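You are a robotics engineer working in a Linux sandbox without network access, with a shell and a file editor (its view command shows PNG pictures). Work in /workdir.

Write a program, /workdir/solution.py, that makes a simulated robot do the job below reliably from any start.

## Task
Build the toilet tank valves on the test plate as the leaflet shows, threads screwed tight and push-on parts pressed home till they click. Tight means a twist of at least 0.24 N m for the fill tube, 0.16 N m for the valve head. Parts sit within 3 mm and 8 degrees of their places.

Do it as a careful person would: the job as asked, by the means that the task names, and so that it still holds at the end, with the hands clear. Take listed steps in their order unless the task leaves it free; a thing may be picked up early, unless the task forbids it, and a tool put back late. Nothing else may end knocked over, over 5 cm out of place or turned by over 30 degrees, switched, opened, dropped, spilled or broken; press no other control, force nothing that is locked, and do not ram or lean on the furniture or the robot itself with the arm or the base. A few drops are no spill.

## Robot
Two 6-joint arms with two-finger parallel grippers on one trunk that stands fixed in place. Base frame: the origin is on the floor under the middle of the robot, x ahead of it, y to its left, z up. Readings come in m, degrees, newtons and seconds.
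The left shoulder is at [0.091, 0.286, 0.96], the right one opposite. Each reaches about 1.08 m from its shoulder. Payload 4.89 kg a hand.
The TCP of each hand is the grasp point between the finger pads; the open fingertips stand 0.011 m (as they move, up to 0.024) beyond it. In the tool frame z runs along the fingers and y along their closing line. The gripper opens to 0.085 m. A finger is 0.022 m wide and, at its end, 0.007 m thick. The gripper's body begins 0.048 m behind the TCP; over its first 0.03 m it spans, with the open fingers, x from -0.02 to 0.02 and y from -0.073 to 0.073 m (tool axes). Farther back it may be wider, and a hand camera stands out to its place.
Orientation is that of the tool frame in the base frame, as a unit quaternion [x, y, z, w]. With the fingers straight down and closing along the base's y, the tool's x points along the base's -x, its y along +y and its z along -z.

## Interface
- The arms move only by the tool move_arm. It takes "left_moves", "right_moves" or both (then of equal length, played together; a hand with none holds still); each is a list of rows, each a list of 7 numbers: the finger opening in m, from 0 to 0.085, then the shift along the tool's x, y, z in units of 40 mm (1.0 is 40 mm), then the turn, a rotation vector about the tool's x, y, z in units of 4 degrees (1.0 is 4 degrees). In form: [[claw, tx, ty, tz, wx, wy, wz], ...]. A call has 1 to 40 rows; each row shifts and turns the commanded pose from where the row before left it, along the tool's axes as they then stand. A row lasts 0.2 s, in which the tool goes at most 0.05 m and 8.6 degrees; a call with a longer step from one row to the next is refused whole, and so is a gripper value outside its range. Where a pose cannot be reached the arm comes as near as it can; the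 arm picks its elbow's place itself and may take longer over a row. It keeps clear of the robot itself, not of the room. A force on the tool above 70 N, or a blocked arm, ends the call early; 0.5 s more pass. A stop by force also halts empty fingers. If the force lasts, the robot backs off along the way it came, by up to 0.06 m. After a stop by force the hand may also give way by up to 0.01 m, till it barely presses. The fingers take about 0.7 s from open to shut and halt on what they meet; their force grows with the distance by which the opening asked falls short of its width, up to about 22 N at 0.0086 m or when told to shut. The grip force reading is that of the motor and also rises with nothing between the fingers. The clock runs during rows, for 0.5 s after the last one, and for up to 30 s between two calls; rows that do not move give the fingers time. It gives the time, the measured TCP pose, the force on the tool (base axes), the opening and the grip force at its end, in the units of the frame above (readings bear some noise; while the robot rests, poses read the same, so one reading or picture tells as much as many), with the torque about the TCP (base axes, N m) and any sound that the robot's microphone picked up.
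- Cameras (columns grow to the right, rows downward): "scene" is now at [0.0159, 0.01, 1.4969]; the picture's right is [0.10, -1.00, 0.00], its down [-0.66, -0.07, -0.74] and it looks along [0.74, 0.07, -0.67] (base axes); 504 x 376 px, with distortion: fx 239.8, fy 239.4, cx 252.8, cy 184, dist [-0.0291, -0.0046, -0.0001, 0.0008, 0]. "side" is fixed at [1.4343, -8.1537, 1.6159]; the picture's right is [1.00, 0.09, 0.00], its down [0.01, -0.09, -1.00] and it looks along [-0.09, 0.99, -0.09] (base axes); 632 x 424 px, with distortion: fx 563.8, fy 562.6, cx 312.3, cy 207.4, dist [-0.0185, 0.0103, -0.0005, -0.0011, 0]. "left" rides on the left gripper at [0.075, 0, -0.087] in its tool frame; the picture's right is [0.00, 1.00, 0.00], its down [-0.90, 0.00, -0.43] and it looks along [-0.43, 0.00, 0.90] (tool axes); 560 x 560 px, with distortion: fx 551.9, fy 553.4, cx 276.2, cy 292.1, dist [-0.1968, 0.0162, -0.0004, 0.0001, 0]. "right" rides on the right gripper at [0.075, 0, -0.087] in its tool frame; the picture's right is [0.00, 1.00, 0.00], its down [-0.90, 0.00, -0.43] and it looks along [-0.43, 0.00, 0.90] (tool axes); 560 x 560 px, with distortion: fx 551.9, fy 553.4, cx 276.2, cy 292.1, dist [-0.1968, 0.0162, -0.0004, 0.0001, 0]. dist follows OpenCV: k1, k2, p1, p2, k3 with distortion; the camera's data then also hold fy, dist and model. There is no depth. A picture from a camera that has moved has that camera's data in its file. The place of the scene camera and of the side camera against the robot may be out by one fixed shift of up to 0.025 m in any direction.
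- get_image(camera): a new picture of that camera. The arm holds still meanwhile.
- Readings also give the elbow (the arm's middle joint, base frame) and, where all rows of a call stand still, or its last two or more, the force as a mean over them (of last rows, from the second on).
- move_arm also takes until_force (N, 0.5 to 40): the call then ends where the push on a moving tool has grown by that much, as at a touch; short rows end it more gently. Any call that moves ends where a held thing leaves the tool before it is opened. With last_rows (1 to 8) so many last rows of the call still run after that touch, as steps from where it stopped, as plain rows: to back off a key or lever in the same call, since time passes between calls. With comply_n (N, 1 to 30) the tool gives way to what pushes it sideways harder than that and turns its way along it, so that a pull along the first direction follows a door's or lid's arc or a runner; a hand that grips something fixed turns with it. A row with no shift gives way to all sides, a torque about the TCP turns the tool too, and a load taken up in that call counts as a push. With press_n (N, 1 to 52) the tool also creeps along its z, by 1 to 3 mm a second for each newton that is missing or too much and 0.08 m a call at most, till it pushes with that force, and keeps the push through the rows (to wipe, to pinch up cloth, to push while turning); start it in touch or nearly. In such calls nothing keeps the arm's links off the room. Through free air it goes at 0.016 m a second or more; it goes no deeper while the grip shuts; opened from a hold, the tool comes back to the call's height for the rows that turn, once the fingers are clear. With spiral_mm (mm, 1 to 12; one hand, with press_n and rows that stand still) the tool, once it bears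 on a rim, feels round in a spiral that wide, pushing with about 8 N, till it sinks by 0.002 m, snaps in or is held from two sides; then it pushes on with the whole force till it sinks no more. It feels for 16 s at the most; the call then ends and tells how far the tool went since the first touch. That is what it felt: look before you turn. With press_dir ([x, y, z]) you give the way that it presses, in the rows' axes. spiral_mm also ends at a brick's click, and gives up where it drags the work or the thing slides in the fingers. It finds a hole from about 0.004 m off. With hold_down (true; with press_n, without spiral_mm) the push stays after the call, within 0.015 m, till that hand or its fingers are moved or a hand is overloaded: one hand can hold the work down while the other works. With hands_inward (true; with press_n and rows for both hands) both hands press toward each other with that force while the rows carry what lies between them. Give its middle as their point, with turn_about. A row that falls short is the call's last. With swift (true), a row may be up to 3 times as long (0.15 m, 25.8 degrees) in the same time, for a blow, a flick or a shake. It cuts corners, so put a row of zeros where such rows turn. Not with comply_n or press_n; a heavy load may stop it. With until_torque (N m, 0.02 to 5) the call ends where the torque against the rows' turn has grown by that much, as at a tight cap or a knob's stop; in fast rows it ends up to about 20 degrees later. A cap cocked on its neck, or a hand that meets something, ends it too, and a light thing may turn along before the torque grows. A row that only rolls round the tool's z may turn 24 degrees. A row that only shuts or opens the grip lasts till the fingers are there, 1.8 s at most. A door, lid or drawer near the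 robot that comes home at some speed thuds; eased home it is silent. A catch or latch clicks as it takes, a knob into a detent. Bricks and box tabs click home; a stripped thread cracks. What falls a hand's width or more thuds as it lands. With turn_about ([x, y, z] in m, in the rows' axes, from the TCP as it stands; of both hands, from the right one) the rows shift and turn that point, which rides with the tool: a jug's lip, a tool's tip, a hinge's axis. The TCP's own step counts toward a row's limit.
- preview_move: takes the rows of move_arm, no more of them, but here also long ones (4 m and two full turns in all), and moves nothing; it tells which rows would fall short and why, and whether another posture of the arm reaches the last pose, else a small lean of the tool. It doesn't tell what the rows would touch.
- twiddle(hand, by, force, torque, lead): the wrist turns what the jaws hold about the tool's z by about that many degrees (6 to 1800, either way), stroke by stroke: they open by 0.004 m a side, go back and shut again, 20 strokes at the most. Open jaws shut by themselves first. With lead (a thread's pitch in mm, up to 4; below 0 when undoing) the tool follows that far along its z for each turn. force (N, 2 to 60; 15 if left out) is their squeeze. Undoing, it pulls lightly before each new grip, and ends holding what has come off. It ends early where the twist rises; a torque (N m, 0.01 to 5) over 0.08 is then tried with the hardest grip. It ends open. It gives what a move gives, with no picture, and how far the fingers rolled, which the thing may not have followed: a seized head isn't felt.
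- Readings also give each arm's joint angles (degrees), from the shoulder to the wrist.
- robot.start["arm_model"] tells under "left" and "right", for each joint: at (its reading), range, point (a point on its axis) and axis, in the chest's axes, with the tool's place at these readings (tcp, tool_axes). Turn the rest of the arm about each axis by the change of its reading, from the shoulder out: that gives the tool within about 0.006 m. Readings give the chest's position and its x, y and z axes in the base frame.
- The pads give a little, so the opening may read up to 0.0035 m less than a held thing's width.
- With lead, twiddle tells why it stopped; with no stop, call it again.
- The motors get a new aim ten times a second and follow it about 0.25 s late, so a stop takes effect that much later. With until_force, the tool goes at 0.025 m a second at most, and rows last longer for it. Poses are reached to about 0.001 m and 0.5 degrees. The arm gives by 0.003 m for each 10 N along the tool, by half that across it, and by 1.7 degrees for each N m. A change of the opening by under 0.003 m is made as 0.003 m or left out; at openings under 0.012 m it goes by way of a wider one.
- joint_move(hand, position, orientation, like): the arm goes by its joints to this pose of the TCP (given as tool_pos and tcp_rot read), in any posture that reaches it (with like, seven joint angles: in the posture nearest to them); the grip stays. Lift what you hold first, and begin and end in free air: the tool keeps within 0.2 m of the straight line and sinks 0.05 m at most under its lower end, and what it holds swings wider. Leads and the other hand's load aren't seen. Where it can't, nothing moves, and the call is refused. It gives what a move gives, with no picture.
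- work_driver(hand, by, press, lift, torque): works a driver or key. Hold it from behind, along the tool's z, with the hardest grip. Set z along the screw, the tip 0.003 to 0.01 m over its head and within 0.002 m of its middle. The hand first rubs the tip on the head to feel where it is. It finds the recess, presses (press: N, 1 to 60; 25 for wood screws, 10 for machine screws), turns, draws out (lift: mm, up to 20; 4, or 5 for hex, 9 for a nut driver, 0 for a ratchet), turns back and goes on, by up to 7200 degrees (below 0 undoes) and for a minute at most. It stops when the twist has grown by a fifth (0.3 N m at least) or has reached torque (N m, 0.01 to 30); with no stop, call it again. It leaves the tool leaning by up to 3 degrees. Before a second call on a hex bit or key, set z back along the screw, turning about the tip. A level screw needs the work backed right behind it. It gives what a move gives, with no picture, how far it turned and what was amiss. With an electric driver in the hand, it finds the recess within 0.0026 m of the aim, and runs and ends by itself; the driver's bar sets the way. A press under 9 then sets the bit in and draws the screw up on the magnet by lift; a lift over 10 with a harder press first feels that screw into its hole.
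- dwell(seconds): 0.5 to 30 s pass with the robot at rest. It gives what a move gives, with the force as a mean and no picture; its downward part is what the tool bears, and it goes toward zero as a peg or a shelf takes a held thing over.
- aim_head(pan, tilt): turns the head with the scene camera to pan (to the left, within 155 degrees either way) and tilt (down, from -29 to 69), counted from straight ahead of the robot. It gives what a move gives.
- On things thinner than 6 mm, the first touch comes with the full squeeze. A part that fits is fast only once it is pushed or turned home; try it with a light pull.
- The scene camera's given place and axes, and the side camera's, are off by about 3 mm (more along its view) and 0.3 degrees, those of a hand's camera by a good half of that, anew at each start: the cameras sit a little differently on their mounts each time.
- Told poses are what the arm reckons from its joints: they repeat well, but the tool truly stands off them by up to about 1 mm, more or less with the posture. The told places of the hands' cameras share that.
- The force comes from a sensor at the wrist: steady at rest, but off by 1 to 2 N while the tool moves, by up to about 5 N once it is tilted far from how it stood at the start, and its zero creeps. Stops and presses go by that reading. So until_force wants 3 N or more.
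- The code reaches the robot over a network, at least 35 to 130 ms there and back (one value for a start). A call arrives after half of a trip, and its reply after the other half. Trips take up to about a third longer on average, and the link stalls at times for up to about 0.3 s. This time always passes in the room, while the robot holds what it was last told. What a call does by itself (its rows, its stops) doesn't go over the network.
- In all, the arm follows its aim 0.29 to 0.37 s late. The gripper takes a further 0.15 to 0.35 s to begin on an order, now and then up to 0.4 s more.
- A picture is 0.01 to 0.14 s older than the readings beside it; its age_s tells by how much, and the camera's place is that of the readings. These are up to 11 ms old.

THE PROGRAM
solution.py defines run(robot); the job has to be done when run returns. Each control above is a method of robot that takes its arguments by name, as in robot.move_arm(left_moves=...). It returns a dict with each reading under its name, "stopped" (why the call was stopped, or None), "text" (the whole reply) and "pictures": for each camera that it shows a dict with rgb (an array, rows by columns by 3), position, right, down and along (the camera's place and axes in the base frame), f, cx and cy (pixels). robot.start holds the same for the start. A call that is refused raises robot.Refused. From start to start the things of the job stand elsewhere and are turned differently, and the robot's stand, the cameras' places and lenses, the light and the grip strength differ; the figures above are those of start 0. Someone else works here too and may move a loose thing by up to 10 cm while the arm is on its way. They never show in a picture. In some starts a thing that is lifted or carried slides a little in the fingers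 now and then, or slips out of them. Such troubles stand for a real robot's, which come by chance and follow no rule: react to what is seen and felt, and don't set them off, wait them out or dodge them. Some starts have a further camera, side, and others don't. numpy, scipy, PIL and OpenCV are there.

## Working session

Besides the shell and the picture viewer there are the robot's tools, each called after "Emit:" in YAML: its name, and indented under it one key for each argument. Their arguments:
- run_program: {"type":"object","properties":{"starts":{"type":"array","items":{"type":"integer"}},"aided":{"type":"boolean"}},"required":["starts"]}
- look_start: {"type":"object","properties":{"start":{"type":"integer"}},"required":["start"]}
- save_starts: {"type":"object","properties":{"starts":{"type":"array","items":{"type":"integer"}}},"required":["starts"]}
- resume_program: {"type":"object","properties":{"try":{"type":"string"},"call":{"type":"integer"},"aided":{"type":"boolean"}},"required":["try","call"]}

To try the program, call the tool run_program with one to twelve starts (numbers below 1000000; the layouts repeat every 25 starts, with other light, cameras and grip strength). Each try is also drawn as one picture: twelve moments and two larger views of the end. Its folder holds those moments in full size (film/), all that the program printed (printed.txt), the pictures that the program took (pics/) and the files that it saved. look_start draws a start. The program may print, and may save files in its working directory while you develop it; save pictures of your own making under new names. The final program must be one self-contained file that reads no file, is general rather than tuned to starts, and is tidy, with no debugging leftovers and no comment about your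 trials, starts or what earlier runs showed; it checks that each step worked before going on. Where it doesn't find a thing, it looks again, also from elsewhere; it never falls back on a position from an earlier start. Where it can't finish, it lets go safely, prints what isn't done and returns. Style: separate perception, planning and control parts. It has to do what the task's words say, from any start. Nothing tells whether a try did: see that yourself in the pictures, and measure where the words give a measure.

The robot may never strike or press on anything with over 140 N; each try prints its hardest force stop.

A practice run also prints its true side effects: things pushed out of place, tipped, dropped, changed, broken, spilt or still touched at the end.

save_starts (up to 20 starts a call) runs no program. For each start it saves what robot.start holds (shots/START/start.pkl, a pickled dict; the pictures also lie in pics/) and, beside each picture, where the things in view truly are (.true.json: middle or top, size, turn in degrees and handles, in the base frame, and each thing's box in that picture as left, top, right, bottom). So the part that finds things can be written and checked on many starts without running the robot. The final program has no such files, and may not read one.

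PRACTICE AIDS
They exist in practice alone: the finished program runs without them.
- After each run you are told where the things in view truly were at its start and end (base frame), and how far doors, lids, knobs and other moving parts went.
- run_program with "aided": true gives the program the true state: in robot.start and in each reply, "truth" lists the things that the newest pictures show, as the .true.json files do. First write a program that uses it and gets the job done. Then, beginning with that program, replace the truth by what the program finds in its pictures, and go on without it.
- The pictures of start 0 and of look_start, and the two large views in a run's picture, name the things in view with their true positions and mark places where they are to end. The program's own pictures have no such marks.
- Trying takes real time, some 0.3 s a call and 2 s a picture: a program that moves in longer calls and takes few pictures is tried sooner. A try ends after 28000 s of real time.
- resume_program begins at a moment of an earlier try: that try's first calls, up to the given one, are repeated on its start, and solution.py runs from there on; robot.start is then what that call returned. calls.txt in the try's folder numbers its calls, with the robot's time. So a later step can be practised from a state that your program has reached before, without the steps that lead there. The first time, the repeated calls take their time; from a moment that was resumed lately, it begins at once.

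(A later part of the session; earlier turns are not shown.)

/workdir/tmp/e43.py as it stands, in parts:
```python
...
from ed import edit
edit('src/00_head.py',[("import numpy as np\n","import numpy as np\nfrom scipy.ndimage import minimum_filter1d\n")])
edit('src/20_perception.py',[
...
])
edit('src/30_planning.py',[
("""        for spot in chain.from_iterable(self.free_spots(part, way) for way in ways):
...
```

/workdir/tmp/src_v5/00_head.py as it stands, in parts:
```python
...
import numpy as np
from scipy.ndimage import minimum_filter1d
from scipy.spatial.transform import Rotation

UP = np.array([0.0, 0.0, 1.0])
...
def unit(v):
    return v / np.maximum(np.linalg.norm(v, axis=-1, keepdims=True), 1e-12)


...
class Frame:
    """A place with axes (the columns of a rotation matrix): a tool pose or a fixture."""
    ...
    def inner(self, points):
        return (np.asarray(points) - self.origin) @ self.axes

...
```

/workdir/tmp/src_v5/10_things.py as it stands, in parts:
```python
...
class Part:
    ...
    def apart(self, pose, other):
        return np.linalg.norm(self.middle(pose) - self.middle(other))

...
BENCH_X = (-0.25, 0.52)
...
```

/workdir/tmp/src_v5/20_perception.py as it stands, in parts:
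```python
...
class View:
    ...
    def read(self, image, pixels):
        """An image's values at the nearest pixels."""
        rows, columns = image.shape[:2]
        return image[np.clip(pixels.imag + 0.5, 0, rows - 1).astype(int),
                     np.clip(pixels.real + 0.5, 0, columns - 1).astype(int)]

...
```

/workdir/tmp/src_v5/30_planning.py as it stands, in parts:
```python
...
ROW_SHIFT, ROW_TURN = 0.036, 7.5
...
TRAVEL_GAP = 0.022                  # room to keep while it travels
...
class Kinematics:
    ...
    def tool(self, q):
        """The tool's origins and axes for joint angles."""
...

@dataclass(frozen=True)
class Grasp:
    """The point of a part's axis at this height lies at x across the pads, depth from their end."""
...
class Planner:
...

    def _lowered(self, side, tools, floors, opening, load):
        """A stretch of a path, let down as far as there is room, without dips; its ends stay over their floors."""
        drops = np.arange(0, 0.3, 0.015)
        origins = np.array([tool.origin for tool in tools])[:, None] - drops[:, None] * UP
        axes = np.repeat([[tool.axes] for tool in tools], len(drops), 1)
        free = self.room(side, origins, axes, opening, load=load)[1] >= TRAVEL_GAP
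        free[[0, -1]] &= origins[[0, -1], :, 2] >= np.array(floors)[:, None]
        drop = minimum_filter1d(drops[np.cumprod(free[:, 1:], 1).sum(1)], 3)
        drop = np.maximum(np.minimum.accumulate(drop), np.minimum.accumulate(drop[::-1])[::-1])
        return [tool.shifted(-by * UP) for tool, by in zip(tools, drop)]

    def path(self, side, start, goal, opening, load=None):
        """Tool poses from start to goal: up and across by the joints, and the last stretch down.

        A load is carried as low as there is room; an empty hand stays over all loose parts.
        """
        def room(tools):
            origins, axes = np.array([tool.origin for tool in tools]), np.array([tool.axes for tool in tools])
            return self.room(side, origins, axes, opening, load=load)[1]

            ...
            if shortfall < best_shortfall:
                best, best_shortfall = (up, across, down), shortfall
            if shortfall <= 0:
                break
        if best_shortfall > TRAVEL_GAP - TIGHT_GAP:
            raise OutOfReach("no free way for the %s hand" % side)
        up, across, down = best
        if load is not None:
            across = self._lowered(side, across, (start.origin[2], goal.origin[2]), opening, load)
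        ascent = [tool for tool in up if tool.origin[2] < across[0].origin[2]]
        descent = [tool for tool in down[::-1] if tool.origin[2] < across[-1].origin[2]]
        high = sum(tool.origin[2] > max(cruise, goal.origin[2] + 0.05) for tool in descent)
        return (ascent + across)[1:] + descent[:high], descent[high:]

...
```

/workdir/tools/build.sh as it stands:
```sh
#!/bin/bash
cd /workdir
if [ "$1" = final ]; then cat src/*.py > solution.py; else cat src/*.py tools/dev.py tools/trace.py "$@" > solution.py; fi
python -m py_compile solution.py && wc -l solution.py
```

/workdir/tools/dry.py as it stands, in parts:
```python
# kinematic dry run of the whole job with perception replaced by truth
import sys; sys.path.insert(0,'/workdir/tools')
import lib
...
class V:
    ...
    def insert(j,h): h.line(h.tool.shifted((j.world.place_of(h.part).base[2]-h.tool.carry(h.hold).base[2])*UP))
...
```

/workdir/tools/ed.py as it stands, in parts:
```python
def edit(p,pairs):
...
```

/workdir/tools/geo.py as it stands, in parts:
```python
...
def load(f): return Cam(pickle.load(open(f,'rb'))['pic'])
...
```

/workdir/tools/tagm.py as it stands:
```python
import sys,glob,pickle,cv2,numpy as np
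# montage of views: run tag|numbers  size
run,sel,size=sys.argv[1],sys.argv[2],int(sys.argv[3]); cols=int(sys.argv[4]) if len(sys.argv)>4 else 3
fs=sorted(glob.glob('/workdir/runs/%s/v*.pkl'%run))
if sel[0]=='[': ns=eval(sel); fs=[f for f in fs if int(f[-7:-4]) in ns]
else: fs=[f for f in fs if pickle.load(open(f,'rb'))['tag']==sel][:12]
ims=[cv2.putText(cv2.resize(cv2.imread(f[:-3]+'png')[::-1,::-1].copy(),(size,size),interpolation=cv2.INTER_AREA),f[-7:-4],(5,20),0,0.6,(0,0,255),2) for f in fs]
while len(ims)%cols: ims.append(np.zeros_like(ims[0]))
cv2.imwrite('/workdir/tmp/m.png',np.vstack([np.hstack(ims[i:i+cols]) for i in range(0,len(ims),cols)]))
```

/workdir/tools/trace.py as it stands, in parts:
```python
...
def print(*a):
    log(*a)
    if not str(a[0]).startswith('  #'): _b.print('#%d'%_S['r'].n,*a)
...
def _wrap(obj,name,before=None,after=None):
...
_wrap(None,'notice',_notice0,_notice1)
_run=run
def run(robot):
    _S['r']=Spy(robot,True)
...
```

```bash
cd /workdir && rm -rf tmp/src_v6 && cp -r src tmp/src_v6 && python - <<'EOF'
import sys; sys.path.insert(0,'/workdir/tools')
from ed import edit
edit('src/00_head.py',[('from scipy.ndimage import minimum_filter1d\n','from scipy.sparse import csgraph, csr_matrix\nfrom scipy.spatial import KDTree\n')])
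s=open('src/30_planning.py').read()
a=s.index('    def _lowered('); b=s.index('    def path(')
s=s[:a]+'''    def _lowest(self, side, tools, floors, opening, load):
        """A stretch of a path, moved aside and down so that a load stays low; its ends stay over their floors."""
        steps, lane = np.array([ROW_SHIFT, 0.025, 0.018]), 6
        aside = unit(np.cross(UP, tools[-1].origin - tools[0].origin))
        shifts = np.arange(-lane, lane + 1)[:, None, None] * steps[1] * aside - np.arange(16)[:, None] * steps[2] * UP
        origins = np.array([tool.origin for tool in tools])[:, None, None] + shifts
        axes = np.broadcast_to(np.array([tool.axes for tool in tools])[:, None, None], (*origins.shape, 3))
        heights = origins[..., 2] + (axes[..., 2, :] @ load[:, :3].T).min(-1) - self.world.bench_z
        free = (heights > TRAVEL_GAP) & (self.world.plate.inner(origins)[..., 0] > BENCH_X[0] + 0.06)
        room = np.zeros(free.shape)
        room[free] = self.room(side, origins[free], axes[free], opening, load=load)[1]
        free = room >= TRAVEL_GAP
        free[:, lane, 0] = True
        risks = np.where(free, 0.005 + heights ** 2 + 0.04 * np.clip(1 - room / (2 * TRAVEL_GAP), 0, 1), np.inf)
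        ends = [(i, lane, np.cumprod((free[i, lane] & (origins[i, lane, :, 2] >= floor))[1:]).sum())
                for i, floor in zip((0, len(tools) - 1), floors)]
        return [Frame(origins[cell], axes[cell]) for cell in cheapest_way(risks, steps, *ends)]

'''+s[b:]
s=s.replace('self._lowered(','self._lowest(')
s=s.replace('''@dataclass(frozen=True)
class Grasp:''','''def cheapest_way(costs, steps, first, last):
    """The cheapest row of neighbouring cells between two, in a grid of costs per length with these steps."""
    cells, costs = np.argwhere(np.isfinite(costs)), costs[np.isfinite(costs)]
    tree = KDTree(cells)
    a, b = tree.query_pairs(1.8, output_type="ndarray").T
    links = (costs[a] + costs[b]) * np.linalg.norm((cells[a] - cells[b]) * steps, axis=1)
    way, end = ([tree.query(cell)[1]] for cell in (first, last))
    onward = csgraph.dijkstra(csr_matrix((links, (a, b)), (len(cells),) * 2), False, end, True)[1][0]
    while onward[way[-1]] >= 0:
        way.append(onward[way[-1]])
    return [tuple(cell) for cell in cells[way]]


@dataclass(frozen=True)
class Grasp:''')
open('src/30_planning.py','w').write(s)
EOF
(OMP_NUM_THREADS=1 python tools/dry.py "range(0,25,2)" > tmp/dA.txt 2>&1 &) ; OMP_NUM_THREADS=1 python tools/dry.py "range(1,25,2)" > tmp/dB.txt 2>&1; sleep 15; cat tmp/dA.txt tmp/dB.txt
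```

```text
0 15s carries 11 dist 4.82 high 1.71 least 16 []
2 16s carries 11 dist 4.60 high 1.87 least 18 []
4 23s carries 12 dist 5.79 high 1.98 least 22 []
6 16s carries 11 dist 4.34 high 1.89 least 15 []
8 26s carries 12 dist 5.11 high 1.57 least 17 []
10 15s carries 11 dist 4.58 high 1.67 least 17 []
12 16s carries 11 dist 5.05 high 1.73 least 20 []
14 15s carries 11 dist 4.83 high 1.64 least 19 []
16 17s carries 11 dist 5.39 high 2.60 least 16 []
18 16s carries 11 dist 4.88 high 2.03 least 4 []
20 29s carries 12 dist 6.61 high 2.88 least 18 []
22 18s carries 11 dist 4.19 high 1.79 least 10 []
24 29s carries 12 dist 5.40 high 2.27 least 16 []
shank gasket     [12.8  9.2  0.3  0. ]
fill tube        [39.5 22.   3.   0.6]
float cup        [17.  12.7  7.9  0.7]
valve head       [16.6 11.6  7.   0.3]
valve seal       [19.2 12.6  8.7  3.5]
valve cap        [25.8 16.4 10.9  5.6]
flush seal       [12.4  6.4  0.   0. ]
guide post       [20.5 11.5  0.   0. ]
flush canister   [15.3 11.3  7.1  0. ]
stop knob        [15.8 11.5  7.7  0. ]
overflow tube    [22.1 13.7  0.   0. ]
all [216.9 138.9  52.6  10.8]
1 17s carries 11 dist 5.29 high 2.96 least 15 []
3 12s carries 11 dist 4.64 high 1.93 least 19 []
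5 15s carries 11 dist 5.33 high 2.36 least 23 []
7 31s carries 12 dist 5.00 high 1.91 least -1 []
9 17s carries 11 dist 5.17 high 2.10 least 20 []
11 15s carries 11 dist 5.47 high 2.19 least 18 []
13 16s carries 11 dist 4.83 high 1.77 least 22 []
15 16s carries 11 dist 4.73 high 1.65 least 20 []
17 32s carries 12 dist 5.42 high 1.63 least 12 []
19 30s carries 12 dist 5.18 high 2.02 least 15 []
21 29s carries 12 dist 5.68 high 2.06 least 18 []
23 17s carries 11 dist 4.65 high 1.96 least 22 []
shank gasket     [11.2  8.5  0.   0. ]
fill tube        [41.5 23.8  5.9  3.1]
float cup        [20.3 15.9  9.7  1.4]
valve head       [21.8 13.4  7.2  0.7]
valve seal       [18.4 13.4  8.9  3.6]
valve cap        [20.8 14.9 10.6  5.7]
flush seal       [11.7  6.8  0.   0. ]
guide post       [20.6 12.1  0.   0. ]
flush canister   [15.6 11.1  6.9  0. ]
stop knob        [17.3 12.1  7.9  0. ]
overflow tube    [21.7 13.8  0.   0. ]
all [220.8 145.7  57.2  14.4]
```

```bash
cd /workdir && V=1 python tools/dry.py "[18]" | head -5 | cut -c1-400; awk 'length>120' src/*.py
```

```text
fill tube right 0 105 [4. 4. 4. 4. 4. 4. 4. 4. 4. 4. 4. 4.] [ 0.9  -0.01  0.81] {'overflow tube': [4, 61, 54, 192]}
18 13s carries 11 dist 4.88 high 2.03 least 4 []
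shank gasket     [12.   7.7  0.   0. ]
fill tube        [37.  33.   3.3  0. ]
float cup        [15.  13.7  9.   1.7]
```

```bash
cd /workdir && python - <<'EOF'
s=open('tools/trace.py').read()
s=s.replace("_run=run\n","""def _find0(j,p,g): _S['k']=j.world.poses.get(p)
def _find1(r,j,p,g):
    k=_S['k']
    if k is not None and j.attempts[p]==1 and p.apart(k,j.world.poses[p])>0.004: print('SHIFTED',p.name,'%.0f'%(p.apart(k,j.world.poses[p])*1e3))
_wrap(Job,'find',_find0,_find1)
_run=run
""")
open('tools/trace.py','w').write(s)
EOF
tools/build.sh
```

```text
2162 solution.py
```

Emit:
run_program:
  starts: [70,71,72,73,74,75,76,77,78,79,80,81]

```text
start 70: the program ran to its end; ended at 896 s after 329 calls; force stops 0; side effects: none; picture: runs/031_start70/film.png
truly, at the start (base frame, m): shank gasket middle [0.692, -0.184, 0.745], turned 121.0 degrees; float cup middle [0.775, 0.25, 0.764], turned -41.0 degrees; valve seal middle [0.646, 0.103, 0.746], turned 11.0 degrees; flush seal middle [0.71, -0.012, 0.745], turned -52.0 degrees; flush canister middle [0.641, -0.53, 0.782], turned 74.0 degrees; fill tube middle [0.959, 0.069, 0.756], turned -57.0 degrees; valve head middle [0.74, 0.138, 0.753], turned 153.0 degrees; valve cap middle [0.806, 0.345, 0.751], turned 83.0 degrees; guide post middle [0.87, 0.2, 0.81], turned -90.0 degrees; stop knob middle [0.822, -0.485, 0.749], turned 150.0 degrees; overflow tube middle [0.87, 0.13, 0.808], turned -90.0 degrees
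truly, at the end (base frame, m): shank gasket middle [0.819, -0.025, 0.771], turned 134.0 degrees; float cup middle [0.819, -0.025, 0.812], turned -65.0 degrees; flush seal middle [0.82, -0.135, 0.777], turned -58.0 degrees; fill tube middle [0.82, -0.025, 0.843], turned 44.0 degrees; valve head middle [0.82, -0.025, 0.912], turned 140.0 degrees; valve cap middle [0.82, -0.025, 0.928], turned 60.0 degrees; guide post middle [0.82, -0.135, 0.835], turned -126.0 degrees
#92 SHIFTED fill tube 466
#329 END 896s

start 71: the program ran to its end; ended at 855 s after 308 calls; force stops 0; side effects: none; picture: runs/031_start71/film.png
truly, at the start (base frame, m): shank gasket middle [0.765, 0.043, 0.745], turned -76.0 degrees; float cup middle [0.673, 0.25, 0.764], turned 10.0 degrees; valve seal middle [0.869, 0.39, 0.746], turned 42.0 degrees; flush seal middle [0.772, -0.327, 0.745], turned 135.0 degrees; flush canister middle [1.018, -0.361, 0.782], turned 112.0 degrees; fill tube middle [0.865, 0.113, 0.756], turned -7.0 degrees; valve head middle [0.804, 0.29, 0.753], turned -29.0 degrees; valve cap middle [0.639, -0.076, 0.751], turned -57.0 degrees; guide post middle [0.92, 0.25, 0.81], turned -90.0 degrees; stop knob middle [0.711, -0.086, 0.749], turned -130.0 degrees; overflow tube middle [0.92, 0.18, 0.808], turned -90.0 degrees
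truly, at the end (base frame, m): shank gasket middle [0.87, 0.025, 0.771], turned -76.0 degrees; float cup middle [0.87, 0.024, 0.812], turned -1.0 degrees; flush seal middle [0.87, -0.086, 0.777], turned 167.0 degrees; flush canister middle [0.87, -0.085, 0.825], turned 131.0 degrees; fill tube middle [0.87, 0.025, 0.843], turned 136.0 degrees; valve head middle [0.87, 0.025, 0.912], turned -45.0 degrees; valve cap middle [0.87, 0.025, 0.928], turned -48.0 degrees; guide post middle [0.87, -0.085, 0.835], turned -96.0 degrees; stop knob middle [0.87, -0.085, 0.895], turned -136.0 degrees; overflow tube middle [0.87, -0.17, 0.832], turned -129.0 degrees
#56 shank gasket: it left the fingers
#78 fill tube: it left the fingers
#199 flush seal: it is no longer where it was
#308 END 854s

start 72: the program ran to its end; ended at 784 s after 271 calls; force stops 0; side effects: none; picture: runs/031_start72/film.png
truly, at the start (base frame, m): shank gasket middle [0.638, -0.057, 0.745], turned -84.0 degrees; float cup middle [1.036, 0.176, 0.764], turned -174.0 degrees; valve seal middle [0.633, 0.006, 0.746], turned -34.0 degrees; flush seal middle [0.727, -0.072, 0.745], turned 100.0 degrees; flush canister middle [0.84, -0.308, 0.782], turned 34.0 degrees; fill tube middle [0.73, 0.337, 0.756], turned -148.0 degrees; valve head middle [0.716, 0.111, 0.753], turned 148.0 degrees; valve cap middle [0.716, 0.211, 0.751], turned 15.0 degrees; guide post middle [0.87, 0.25, 0.81], turned -90.0 degrees; stop knob middle [0.918, -0.138, 0.749], turned 144.0 degrees; overflow tube middle [0.87, 0.18, 0.808], turned -90.0 degrees
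truly, at the end (base frame, m): shank gasket middle [0.82, 0.025, 0.771], turned -72.0 degrees; float cup middle [0.82, 0.025, 0.812], turned -147.0 degrees; valve seal middle [0.819, 0.025, 0.927], turned -28.0 degrees; flush seal middle [0.819, -0.086, 0.777], turned 107.0 degrees; flush canister middle [0.82, -0.084, 0.825], turned 45.0 degrees; fill tube middle [0.82, 0.025, 0.843], turned 61.0 degrees; valve head middle [0.82, 0.025, 0.912], turned 145.0 degrees; valve cap middle [0.82, 0.025, 0.928], turned 3.0 degrees; guide post middle [0.82, -0.085, 0.835], turned -102.0 degrees; stop knob middle [0.82, -0.085, 0.895], turned 141.0 degrees; overflow tube middle [0.82, -0.17, 0.832], turned -114.0 degrees
#271 END 784s

start 73: the program ran to its end; ended at 1061 s after 331 calls; force stops 0; side effects: none; picture: runs/031_start73/film.png
truly, at the start (base frame, m): shank gasket middle [0.952, -0.067, 0.745], turned 0.0 degrees; float cup middle [0.7, -0.242, 0.764], turned -159.0 degrees; valve seal middle [0.729, 0.193, 0.746], turned 111.0 degrees; flush seal middle [0.683, -0.454, 0.745], turned -166.0 degrees; flush canister middle [0.804, -0.418, 0.782], turned -90.0 degrees; fill tube middle [0.683, 0.069, 0.756], turned -101.0 degrees; valve head middle [0.766, 0.032, 0.753], turned 99.0 degrees; valve cap middle [0.664, -0.058, 0.751], turned 145.0 degrees; guide post middle [0.87, 0.15, 0.81], turned -90.0 degrees; stop knob middle [0.681, -0.381, 0.749], turned 91.0 degrees; overflow tube middle [0.87, 0.08, 0.808], turned -90.0 degrees
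truly, at the end (base frame, m): shank gasket middle [0.82, -0.075, 0.771], turned 0.0 degrees; float cup middle [0.819, -0.075, 0.812], turned -147.0 degrees; valve seal middle [0.82, -0.075, 0.927], turned 96.0 degrees; flush seal middle [0.82, -0.185, 0.777], turned -112.0 degrees; flush canister middle [0.82, -0.184, 0.825], turned -72.0 degrees; fill tube middle [0.82, -0.075, 0.843], turned 92.0 degrees; valve head middle [0.82, -0.075, 0.912], turned 142.0 degrees; valve cap middle [0.82, -0.075, 0.928], turned 144.0 degrees; guide post middle [0.82, -0.185, 0.835], turned -115.0 degrees; stop knob middle [0.82, -0.185, 0.895], turned 99.0 degrees; overflow tube middle [0.82, -0.27, 0.832], turned -115.0 degrees
#70 fill tube: it left the fingers
#331 END 1061s

start 74: the program ran to its end; ended at 822 s after 289 calls; force stops 0; side effects: none; picture: runs/031_start74/film.png
truly, at the start (base frame, m): shank gasket middle [0.865, 0.024, 0.745], turned 37.0 degrees; float cup middle [0.762, 0.28, 0.764], turned -116.0 degrees; valve seal middle [0.737, -0.12, 0.746], turned -57.0 degrees; flush seal middle [0.833, -0.519, 0.745], turned 132.0 degrees; flush canister middle [0.63, -0.24, 0.782], turned -159.0 degrees; fill tube middle [0.962, 0.031, 0.756], turned -66.0 degrees; valve head middle [0.695, -0.01, 0.753], turned -25.0 degrees; valve cap middle [0.652, 0.126, 0.751], turned 27.0 degrees; guide post middle [0.87, 0.15, 0.81], turned -90.0 degrees; stop knob middle [0.701, -0.373, 0.749], turned 154.0 degrees; overflow tube middle [0.87, 0.08, 0.808], turned -90.0 degrees
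truly, at the end (base frame, m): shank gasket middle [0.82, -0.075, 0.771], turned -39.0 degrees; float cup middle [0.82, -0.076, 0.812], turned -148.0 degrees; valve seal middle [0.819, -0.075, 0.927], turned -38.0 degrees; flush seal middle [0.82, -0.185, 0.777], turned 174.0 degrees; flush canister middle [0.82, -0.186, 0.825], turned -159.0 degrees; fill tube middle [0.82, -0.075, 0.843], turned 149.0 degrees; valve head middle [0.82, -0.075, 0.912], turned -31.0 degrees; valve cap middle [0.82, -0.075, 0.928], turned 10.0 degrees; guide post middle [0.82, -0.185, 0.835], turned -120.0 degrees; stop knob middle [0.82, -0.185, 0.895], turned 167.0 degrees; overflow tube middle [0.82, -0.27, 0.832], turned -118.0 degrees
#58 SHIFTED fill tube 5
#289 END 822s

start 75: the program ran to its end; ended at 894 s after 309 calls; force stops 0; side effects: none; picture: runs/031_start75/film.png
truly, at the start (base frame, m): shank gasket middle [0.69, -0.226, 0.745], turned -102.0 degrees; float cup middle [1.028, 0.078, 0.764], turned -172.0 degrees; valve seal middle [0.768, 0.26, 0.746], turned -27.0 degrees; flush seal middle [0.762, -0.331, 0.745], turned -142.0 degrees; flush canister middle [0.694, -0.071, 0.782], turned -165.0 degrees; fill tube middle [0.698, 0.077, 0.756], turned 96.0 degrees; valve head middle [0.782, 0.364, 0.753], turned 69.0 degrees; valve cap middle [1.011, 0.235, 0.751], turned -167.0 degrees; guide post middle [0.92, 0.25, 0.81], turned -90.0 degrees; stop knob middle [0.772, -0.055, 0.749], turned 127.0 degrees; overflow tube middle [0.92, 0.18, 0.808], turned -90.0 degrees
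truly, at the end (base frame, m): shank gasket middle [0.869, 0.026, 0.771], turned -82.0 degrees; float cup middle [0.871, 0.025, 0.812], turned 180.0 degrees; flush seal middle [0.869, -0.085, 0.777], turned -118.0 degrees; flush canister middle [0.87, -0.085, 0.825], turned -171.0 degrees; fill tube middle [0.87, 0.025, 0.843], turned 150.0 degrees; valve head middle [0.87, 0.025, 0.912], turned 7.0 degrees; valve cap middle [0.87, 0.025, 0.928], turned -142.0 degrees; stop knob middle [0.87, -0.085, 0.895], turned 127.0 degrees; overflow tube middle [0.87, -0.17, 0.832], turned 130.0 degrees
#32 CHART missing valve head
#262 overflow tube: it left the fingers
#309 END 894s

start 76: the program ran to its end; ended at 784 s after 275 calls; force stops 0; side effects: none; picture: runs/031_start76/film.png
truly, at the start (base frame, m): shank gasket middle [0.706, 0.108, 0.745], turned -75.0 degrees; float cup middle [0.745, 0.243, 0.764], turned -99.0 degrees; valve seal middle [0.615, 0.069, 0.746], turned 75.0 degrees; flush seal middle [0.851, -0.262, 0.745], turned -79.0 degrees; flush canister middle [0.694, 0.001, 0.782], turned -39.0 degrees; fill tube middle [0.658, 0.385, 0.756], turned 72.0 degrees; valve head middle [0.765, 0.337, 0.753], turned 125.0 degrees; valve cap middle [0.997, 0.368, 0.751], turned -49.0 degrees; guide post middle [0.87, 0.3, 0.81], turned -90.0 degrees; stop knob middle [0.657, -0.301, 0.749], turned 162.0 degrees; overflow tube middle [0.87, 0.23, 0.808], turned -90.0 degrees
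truly, at the end (base frame, m): shank gasket middle [0.821, 0.075, 0.771], turned -74.0 degrees; float cup middle [0.819, 0.075, 0.812], turned -115.0 degrees; valve seal middle [0.82, 0.076, 0.927], turned 75.0 degrees; flush seal middle [0.819, -0.035, 0.777], turned -55.0 degrees; flush canister middle [0.82, -0.034, 0.825], turned -45.0 degrees; fill tube middle [0.82, 0.075, 0.843], turned 144.0 degrees; valve head middle [0.82, 0.075, 0.912], turned 104.0 degrees; valve cap middle [0.82, 0.075, 0.928], turned -67.0 degrees; guide post middle [0.82, -0.035, 0.835], turned -138.0 degrees; stop knob middle [0.82, -0.035, 0.895], turned -179.0 degrees; overflow tube middle [0.82, -0.12, 0.832], turned -114.0 degrees
#275 END 784s

start 77: the program ran to its end; ended at 796 s after 272 calls; force stops 0; side effects: none; picture: runs/031_start77/film.png
truly, at the start (base frame, m): shank gasket middle [0.766, 0.112, 0.745], turned -22.0 degrees; float cup middle [0.685, -0.031, 0.764], turned 39.0 degrees; valve seal middle [0.704, 0.088, 0.746], turned -170.0 degrees; flush seal middle [0.649, -0.345, 0.745], turned 41.0 degrees; flush canister middle [0.946, -0.105, 0.782], turned 168.0 degrees; fill tube middle [0.743, 0.312, 0.756], turned 47.0 degrees; valve head middle [0.639, 0.085, 0.753], turned -41.0 degrees; valve cap middle [0.691, 0.198, 0.751], turned -98.0 degrees; guide post middle [0.87, 0.2, 0.81], turned -90.0 degrees; stop knob middle [0.971, -0.366, 0.749], turned -9.0 degrees; overflow tube middle [0.87, 0.13, 0.808], turned -90.0 degrees
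truly, at the end (base frame, m): shank gasket middle [0.819, -0.026, 0.771], turned -34.0 degrees; float cup middle [0.82, -0.025, 0.812], turned 26.0 degrees; flush seal middle [0.82, -0.136, 0.777], turned 70.0 degrees; flush canister middle [0.82, -0.135, 0.825], turned 150.0 degrees; fill tube middle [0.82, -0.025, 0.843], turned 143.0 degrees; valve head middle [0.82, -0.025, 0.912], turned -53.0 degrees; valve cap middle [0.82, -0.025, 0.928], turned -116.0 degrees; guide post middle [0.82, -0.135, 0.835], turned -122.0 degrees; stop knob middle [0.82, -0.135, 0.895], turned 9.0 degrees; overflow tube middle [0.82, -0.22, 0.832], turned -116.0 degrees
#272 END 796s

start 78: the program ran to its end; ended at 776 s after 278 calls; force stops 0; side effects: none; picture: runs/031_start78/film.png
truly, at the start (base frame, m): shank gasket middle [0.699, 0.322, 0.745], turned -113.0 degrees; float cup middle [0.43, 0.48, 0.764], turned -165.0 degrees; valve seal middle [0.381, 0.599, 0.746], turned 70.0 degrees; flush seal middle [0.525, 0.384, 0.745], turned -143.0 degrees; flush canister middle [0.779, 0.112, 0.782], turned 75.0 degrees; fill tube middle [0.545, 0.532, 0.756], turned 19.0 degrees; valve head middle [0.462, 0.632, 0.753], turned 125.0 degrees; valve cap middle [0.714, 0.612, 0.751], turned -27.0 degrees; guide post middle [0.544, 0.686, 0.81], turned -45.0 degrees; stop knob middle [0.949, 0.294, 0.749], turned 130.0 degrees; overflow tube middle [0.594, 0.636, 0.808], turned -45.0 degrees
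truly, at the end (base frame, m): float cup middle [0.668, 0.491, 0.812], turned -179.0 degrees; flush seal middle [0.745, 0.414, 0.777], turned -142.0 degrees; flush canister middle [0.746, 0.414, 0.825], turned 100.0 degrees; fill tube middle [0.668, 0.491, 0.843], turned -176.0 degrees; valve head middle [0.668, 0.491, 0.912], turned 105.0 degrees; valve cap middle [0.668, 0.491, 0.928], turned -39.0 degrees; guide post middle [0.746, 0.414, 0.835], turned -57.0 degrees; stop knob middle [0.746, 0.414, 0.895], turned 141.0 degrees; overflow tube middle [0.806, 0.354, 0.832], turned -75.0 degrees
#278 END 776s

start 79: the program ran to its end; ended at 999 s after 350 calls; force stops 0; side effects: none; picture: runs/031_start79/film.png
truly, at the start (base frame, m): shank gasket middle [0.817, 0.425, 0.745], turned -166.0 degrees; float cup middle [0.729, 0.12, 0.764], turned 60.0 degrees; valve seal middle [0.688, 0.289, 0.746], turned -60.0 degrees; flush canister middle [0.749, -0.087, 0.782], turned 17.0 degrees; fill tube middle [0.985, 0.122, 0.756], turned -90.0 degrees; valve head middle [0.688, -0.003, 0.753], turned -86.0 degrees; valve cap middle [1.027, 0.397, 0.751], turned -61.0 degrees; guide post middle [0.92, 0.25, 0.81], turned -90.0 degrees; stop knob middle [0.756, -0.272, 0.749], turned -140.0 degrees; overflow tube middle [0.92, 0.18, 0.808], turned -90.0 degrees
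truly, at the end (base frame, m): flush seal middle [0.869, -0.085, 0.777], turned 8.0 degrees; flush canister middle [0.871, -0.085, 0.825], turned 11.0 degrees; guide post middle [0.87, -0.085, 0.835], turned -87.0 degrees; stop knob middle [0.87, -0.085, 0.895], turned -163.0 degrees; overflow tube middle [0.87, -0.17, 0.832], turned -126.0 degrees
#48 shank gasket: it left the fingers
#102 fill tube: it left the fingers
#119 fill tube: it left the fingers
#201 valve seal: it is no longer where it was
#350 END 999s

start 80: the program ran to its end; ended at 821 s after 280 calls; force stops 0; side effects: none; picture: runs/031_start80/film.png
truly, at the start (base frame, m): shank gasket middle [0.7, 0.372, 0.745], turned -130.0 degrees; float cup middle [0.799, 0.348, 0.764], turned 48.0 degrees; valve seal middle [0.802, 0.138, 0.746], turned 156.0 degrees; flush seal middle [0.708, -0.111, 0.745], turned 75.0 degrees; flush canister middle [0.758, 0.028, 0.782], turned 176.0 degrees; fill tube middle [0.69, 0.152, 0.756], turned 109.0 degrees; valve head middle [1.026, 0.4, 0.753], turned -14.0 degrees; valve cap middle [0.837, 0.233, 0.751], turned -152.0 degrees; guide post middle [0.92, 0.25, 0.81], turned -90.0 degrees; stop knob middle [0.984, -0.15, 0.749], turned 157.0 degrees; overflow tube middle [0.92, 0.18, 0.808], turned -90.0 degrees
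truly, at the end (base frame, m): float cup middle [0.87, 0.025, 0.812], turned 8.0 degrees; flush seal middle [0.87, -0.086, 0.777], turned 85.0 degrees; flush canister middle [0.871, -0.085, 0.825], turned 163.0 degrees; fill tube middle [0.87, 0.025, 0.843], turned 146.0 degrees; valve cap middle [0.87, 0.025, 0.928], turned -165.0 degrees; guide post middle [0.87, -0.085, 0.835], turned -90.0 degrees; stop knob middle [0.87, -0.085, 0.895], turned 157.0 degrees; overflow tube middle [0.87, -0.17, 0.832], turned -132.0 degrees
#280 END 821s

start 81: the program ran to its end; ended at 801 s after 276 calls; force stops 0; side effects: none; picture: runs/031_start81/film.png
truly, at the start (base frame, m): shank gasket middle [0.674, -0.055, 0.745], turned 23.0 degrees; float cup middle [0.937, -0.032, 0.764], turned -166.0 degrees; valve seal middle [0.732, -0.036, 0.746], turned 78.0 degrees; flush seal middle [0.68, -0.353, 0.745], turned -98.0 degrees; flush canister middle [0.92, -0.128, 0.782], turned -129.0 degrees; fill tube middle [0.73, 0.351, 0.756], turned 130.0 degrees; valve head middle [0.683, 0.048, 0.753], turned 141.0 degrees; valve cap middle [1.053, 0.2, 0.751], turned 173.0 degrees; guide post middle [0.87, 0.25, 0.81], turned -90.0 degrees; stop knob middle [0.682, -0.135, 0.749], turned -114.0 degrees; overflow tube middle [0.87, 0.18, 0.808], turned -90.0 degrees
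truly, at the end (base frame, m): shank gasket middle [0.819, 0.026, 0.771], turned 38.0 degrees; float cup middle [0.819, 0.025, 0.812], turned -114.0 degrees; valve seal middle [0.82, 0.024, 0.927], turned 71.0 degrees; flush seal middle [0.819, -0.085, 0.777], turned -66.0 degrees; flush canister middle [0.821, -0.085, 0.825], turned -129.0 degrees; fill tube middle [0.82, 0.025, 0.843], turned 151.0 degrees; valve head middle [0.82, 0.025, 0.912], turned 147.0 degrees; valve cap middle [0.82, 0.025, 0.928], turned 166.0 degrees; guide post middle [0.82, -0.085, 0.835], turned -108.0 degrees; stop knob middle [0.82, -0.085, 0.895], turned -114.0 degrees; overflow tube middle [0.82, -0.17, 0.832], turned -114.0 degrees
#276 END 801s
```

```bash
cd /workdir && python tools/slips.py | grep ^031; grep -v "^  #" runs/031_start70/log.txt | sed -n 1,50p | cut -c1-200; echo; grep -v "^  #" runs/031_start73/log.txt | sed -n '/fill tube: it left/,/== find float/p' | cut -c1-200
```

```text
031_start71 shank gasket at [ 1. 97.] h 50 went 2 to [ 1. 95.  0.] az 100
031_start71 fill tube at [-140.  193.] h 37 went 45 to [-136.  238.   -7.] az -4
031_start73 fill tube at [-140.  160.] h 78 went 142 to [-109.  298.   -8.] az -2
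031_start79 fill tube at [-13. 164.] h 146 went 154 to [-23. 317.  -7.] az 4
031_start79 fill tube at [-66. 355.] h 74 went 69 to [-31. 414.  -6.] az -6
find_plate 0.12 [1284.7   -3.8  444.7]
find_plate 0.25 [1004.  -141.5  515.8]
find_plate 0.81 [ 818.2 -121.2  765.1]
find_plate 0.88 [ 818.4 -121.4  766.8]
calibrate 0.89 [ 820.2 -121.2  764.8] -0.01 [-0.4  0.4  2.5]
calibrate 0.85 [ 820.1 -121.7  767.4] 0.50 [ 0.4  0.6 -0.6]
chart leaflet [ 190. -124.  -26.] rack False
== find shank gasket #35
 locate 1.00 1 (array([-128. ,  -63.9,  -26. ]), array([ -0.,  -0., 100.])) 
 found 1 views score 1.00 [-128.   -63.9  -26. ] [ -0.  -0. 100.] 
 take right tilt 0 h 2 x 0 d 0 open 57 spot None cost 0.0
 held 0.58 moved [-0.2 -0.  -0.1] 0.0 
 held 0.50 moved [0.2 0.  0.2] 0.0 
 inserted [-0.3  0.5 -0.9]
 seated 0.84 [ 0.1  0.3 -0.6] 
== find fill tube #54
 locate 0.43 1 (array([ 195.7, -207.5,   -5.9]), array([ 18.3, -98.2,  -4.9])) 
 locate 0.35 2 (array([ 196.5, -207.3,   -6.3]), array([ 18. , -98.2,  -4.7])) 
 locate 0.32 3 (array([ 199.4, -206.5,   -7.9]), array([ 16.2, -98.6,  -4.7])) 
 locate 0.34 1 (array([188.7, -81.4, -12.1]), array([  6. , -99.8,   2.1])) 
 locate 0.27 2 (array([189.6, -81.4, -12.7]), array([  5.1, -99.8,   2.7])) 
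 locate 0.27 2 (array([188.2, -81.4, -13.5]), array([  8.6, -99.6,   3.7])) 
 locate 0.35 1 (array([ 201.1, -197. ,   -9.9]), array([  9.7, -99.5,  -1.4])) 
 locate 0.32 2 (array([ 201.8, -196.5,  -10.9]), array([  9.2, -99.6,  -0.6])) 
 locate 0.32 3 (array([ 202.7, -195.2,  -12. ]), array([  8.7, -99.6,  -0. ])) 
 locate 0.34 1 (array([ 201. , -199.8,   -9.9]), array([ 12.8, -99.2,  -0.7])) 
 locate 0.38 2 (array([ 199.4, -202.7,   -9.5]), array([ 17.3, -98.4,  -5.1])) 
 locate 0.39 3 (array([ 200.9, -202.4,  -11.2]), array([ 16.5, -98.5,  -4.1])) 
 locate 0.34 1 (array([ 216.9, -331.6,   -9.7]), array([-10.6,  99.4,  -2.7])) 
 locate 0.37 2 (array([ 217.2, -331.7,  -10.2]), array([-10.3,  99.4,  -3.2])) 
 locate 0.35 3 (array([ 217.6, -331.7,  -11.5]), array([-10. ,  99.5,  -2.9])) 
 seated 0.08 [-0.1 -0.1  0.2] 
 locate 0.71 1 (array([101.7, 244.3,  -7.1]), array([ 53.8, -84.2,  -2.9])) 
 found 1 views score 0.71 [101.7 244.3  -7.1] [ 53.8 -84.2  -2.9] 
SHIFTED fill tube 466
 take left tilt -110 h 65 x 0 d 6 open 43 spot (array([-92.5, 320. ,  -8.1]), array([-99.9,   0. ,  -3.5])) cost 2.7
 held 0.72 moved [ 0.6 -0.3  0.1] 0.0 
 held 0.52 moved [-0.1 -0.4  0. ] 0.0 
== find fill tube #107
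 locate 0.68 1 (array([-92.8, 317.7,  -4.7]), array([-99.9,  -0.1,  -5.3])) 
 locate 0.66 2 (array([-91.5, 317.2,  -5.9]), array([-99.9,   0.2,  -5.1])) 
 found 2 views score 0.66 [-91.5 317.2  -5.9] [-99.9   0.2  -5.1] 
 take left tilt -20 h 100 x 0 d 6 open 43 spot None cost 0.6
 held 0.66 moved [ 0.5 -0.3  4.2] 0.3 
 held 0.62 moved [ 9.3 -0.4 -3. ] 5.2 
 held 0.60 moved [ 0.6 -0.2  0.1] 0.3 
 inserted [0.8 2.  8.4]
 seated 0.51 [-0.6 -0.5  0.4] 
== find float cup #139
NOTICE valve head [-78.8 257.8 -26. ] [-81.7 259.3 -26. ] 

fill tube: it left the fingers
== find fill tube #72
 seated 0.11 [-0.2 -0.2 -0.4] 
 locate 0.69 1 (array([-111.8,  301.9,    1.8]), array([-13.5, -98.6, -10.3])) 
 locate 0.63 2 (array([-108.5,  301.2,   -5.6]), array([-16.1, -98.6,  -4.4])) 
 locate 0.62 3 (array([-108.3,  301.3,   -5.6]), array([-16. , -98.6,  -5.5])) 
 locate 0.71 1 (array([-109.8,  301.3,   -3.6]), array([-15.6, -98.6,  -5.6])) 
 locate 0.62 2 (array([-108.5,  301.3,   -5.7]), array([-15.7, -98.6,  -5.7])) 
 locate 0.63 3 (array([-108.3,  301.3,   -5.6]), array([-15.8, -98.5,  -6.6])) 
 seated 0.16 [ 0.   0.9 -0.1] 
 locate 0.76 1 (array([-112.8,  301.8,    3.8]), array([-12.6, -98.5, -12.1])) 
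 locate 0.64 2 (array([-109.4,  301.7,   -1.5]), array([-14.2, -98.4, -10.8])) 
 locate 0.61 3 (array([-108. ,  301.2,   -5.7]), array([-15.9, -98.5,  -6.3])) 
 locate 0.79 1 (array([-113.1,  302. ,    5.2]), array([-12.3, -98.4, -13.2])) 
 locate 0.57 2 (array([-111.6,  302. ,    2.1]), array([-12.2, -98.3, -13.5])) 
 locate 0.60 3 (array([-108.1,  301.3,   -5.5]), array([-15.9, -98.5,  -6.1])) 
 locate 0.76 1 (array([-112.8,  301.7,    4.1]), array([-12.6, -98.5, -12.1])) 
 locate 0.56 2 (array([-112.3,  301.9,    3.1]), array([-11.8, -98.3, -14.1])) 
 locate 0.59 3 (array([-108.2,  301.3,   -5.4]), array([-15.8, -98.6,  -6. ])) 
 seated 0.09 [ 0.1 -0.6  0.8] 
 locate 0.53 1 (array([-46.9, 144.8,  22. ]), array([   0.5, -100. ,   -2.5])) 
 locate 0.29 2 (array([-46.7, 144.8,  21.1]), array([   0.5, -100. ,   -2.4])) 
 locate 0.74 2 (array([-108.6,  298.4,   -8.2]), array([-16.2, -98.7,  -1.7])) 
 found 2 views score 0.74 [-108.6  298.4   -8.2] [-16.2 -98.7  -1.7] 
 take left tilt 40 h 100 x 0 d 6 open 43 spot None cost 1.1
 held 0.76 moved [0.2 0.1 0.7] 0.1 
 held 0.79 moved [-0.1 -0.3  1. ] 0.2 
SPIRAL fill tube [-0.8  0.2 20.6]
 inserted [-0.7  0.9  7.2]
 seated 0.60 [-0.1 -0.3 -1.4] 
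== find float cup #142
```

View /workdir/runs/031_start79/film.png

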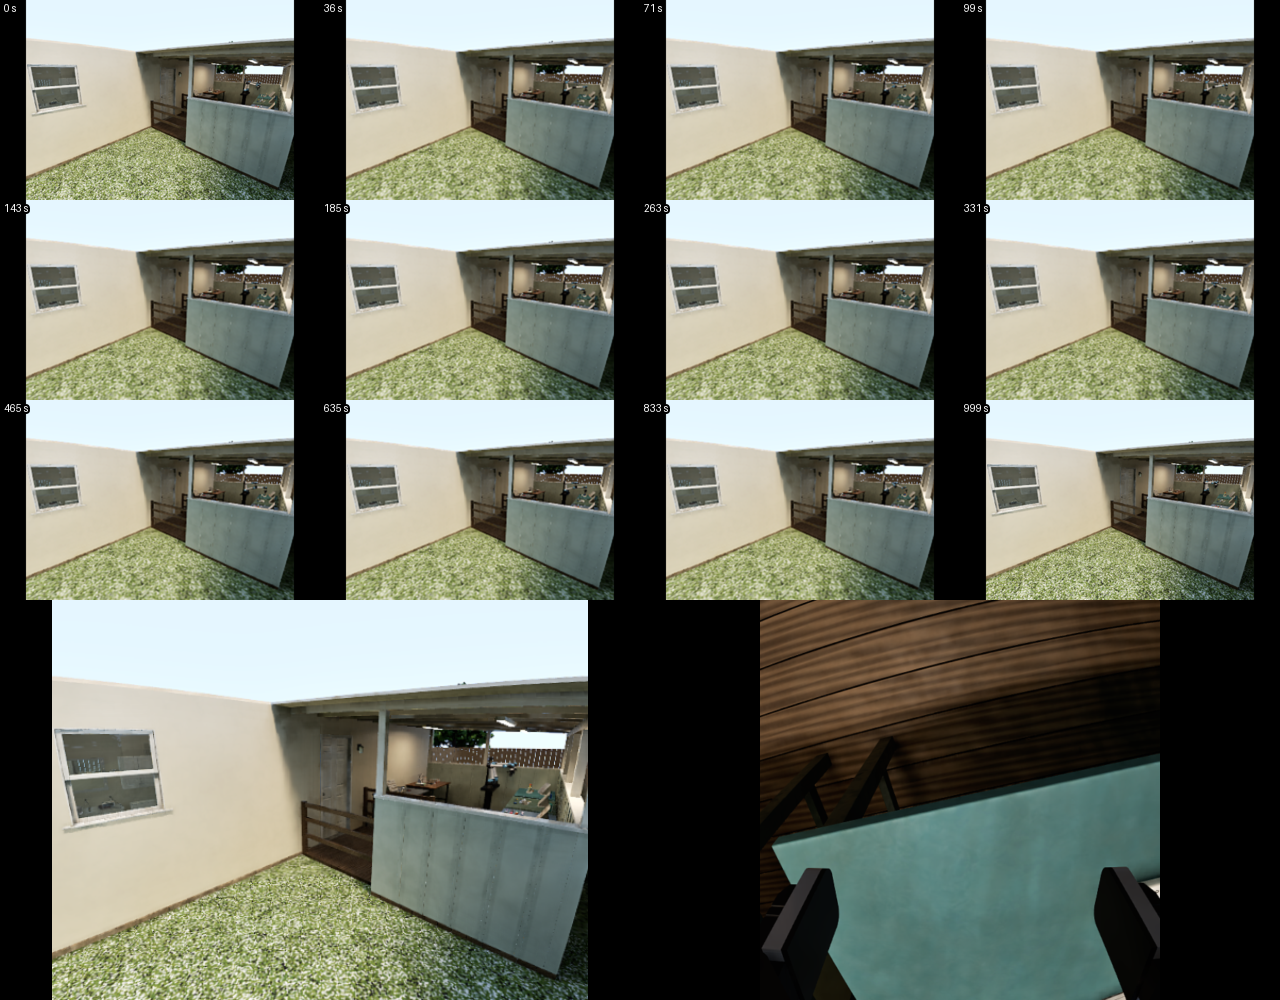

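```bash
cd /workdir && cat > tools/ends.py <<'EOF'
import sys,glob,cv2,numpy as np
# last hand picture of each given run
ims=[]
for r in sys.argv[2:]:
    f=sorted(glob.glob('/workdir/runs/%s/v*.png'%r))[-1]; n=int(sys.argv[1])
    ims.append(cv2.putText(cv2.resize(cv2.imread(f)[::-1,::-1].copy(),(n,n),interpolation=cv2.INTER_AREA),r,(5,20),0,0.6,(0,0,255),2))
while len(ims)%4: ims.append(ims[0]*0)
cv2.imwrite('/workdir/tmp/m.png',np.vstack([np.hstack(ims[i:i+4]) for i in range(0,len(ims),4)]))
EOF
python tools/ends.py 330 031_start70 031_start75 031_start79 031_start80; grep -h "seated" runs/031_start79/log.txt | tail -12; ls runs/031_start79/film | head -30
```

```text
 seated 0.87 [ 0.3  0.5 -1. ] 
 seated 0.16 [-0.7 -0.  -1.8] 
 seated 0.56 [-0.7 -0.2  0.2] 
 seated 0.91 [0.6 0.7 0.3] 
 seated 0.75 [ 0.1 -0.3  1.8] 
 seated 0.86 [0.1 0.4 0.1] 
 seated 0.70 [0.5 0.  0.7] 
 seated 0.86 [-0.2  0.1  0.7] 
 seated 0.73 [-0.1 -0.4 -0.8] 
 seated 0.77 [-0.3  0.3  0.4] 
 seated 0.84 [ 0.1 -0.   0.4] 
 seated 0.94 [-0.6 -0.  -0.6] 
00_0s.png
01_36s.png
02_71s.png
03_99s.png
04_143s.png
05_185s.png
06_263s.png
07_331s.png
08_465s.png
09_635s.png
10_833s.png
11_999s.png
```

View /workdir/tmp/m.png

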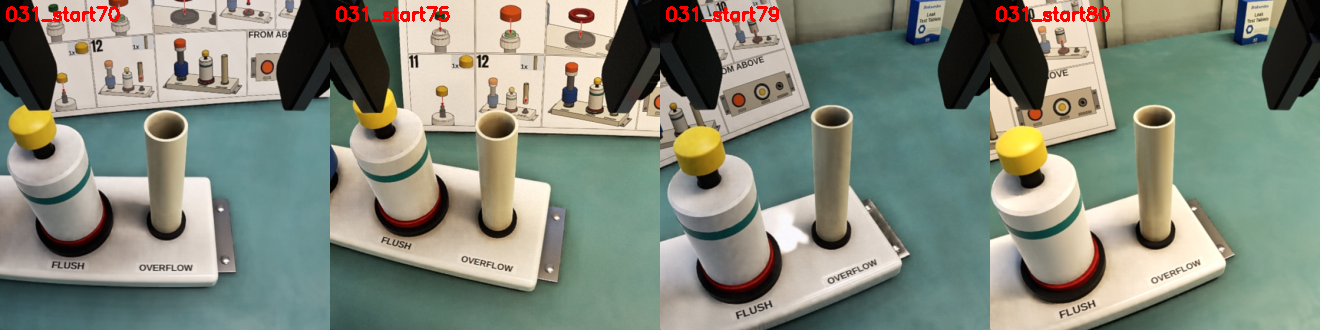

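```bash
cd /workdir && python tools/tagm.py 031_start70 "survey" 400 3; cp tmp/m.png tmp/m1.png; python tools/tagm.py 031_start70 "[57,59,61]" 400 3; python - <<'EOF'
import cv2,numpy as np
cv2.imwrite('/workdir/tmp/m.png',np.vstack([cv2.imread('/workdir/tmp/m1.png'),cv2.imread('/workdir/tmp/m.png')]))
EOF
ls runs/031_start70/v0[56]*.png
```

```text
runs/031_start70/v054.png
runs/031_start70/v056.png
runs/031_start70/v058.png
runs/031_start70/v060.png
runs/031_start70/v062.png
runs/031_start70/v064.png
runs/031_start70/v066.png
runs/031_start70/v068.pngTraceback (most recent call last):
  File "/workdir/tools/tagm.py", line 9, in <module>
    cv2.imwrite('/workdir/tmp/m.png',np.vstack([np.hstack(ims[i:i+cols]) for i in range(0,len(ims),cols)]))
                                     ~~~~~~~~~^^^^^^^^^^^^^^^^^^^^^^^^^^^^^^^^^^^^^^^^^^^^^^^^^^^^^^^^^^^^
    return _nx.concatenate(arrs, 0, dtype=dtype, casting=casting)
           ~~~~~~~~~~~~~~~^^^^^^^^^^^^^^^^^^^^^^^^^^^^^^^^^^^^^^^
ValueError: need at least one array to concatenate
```

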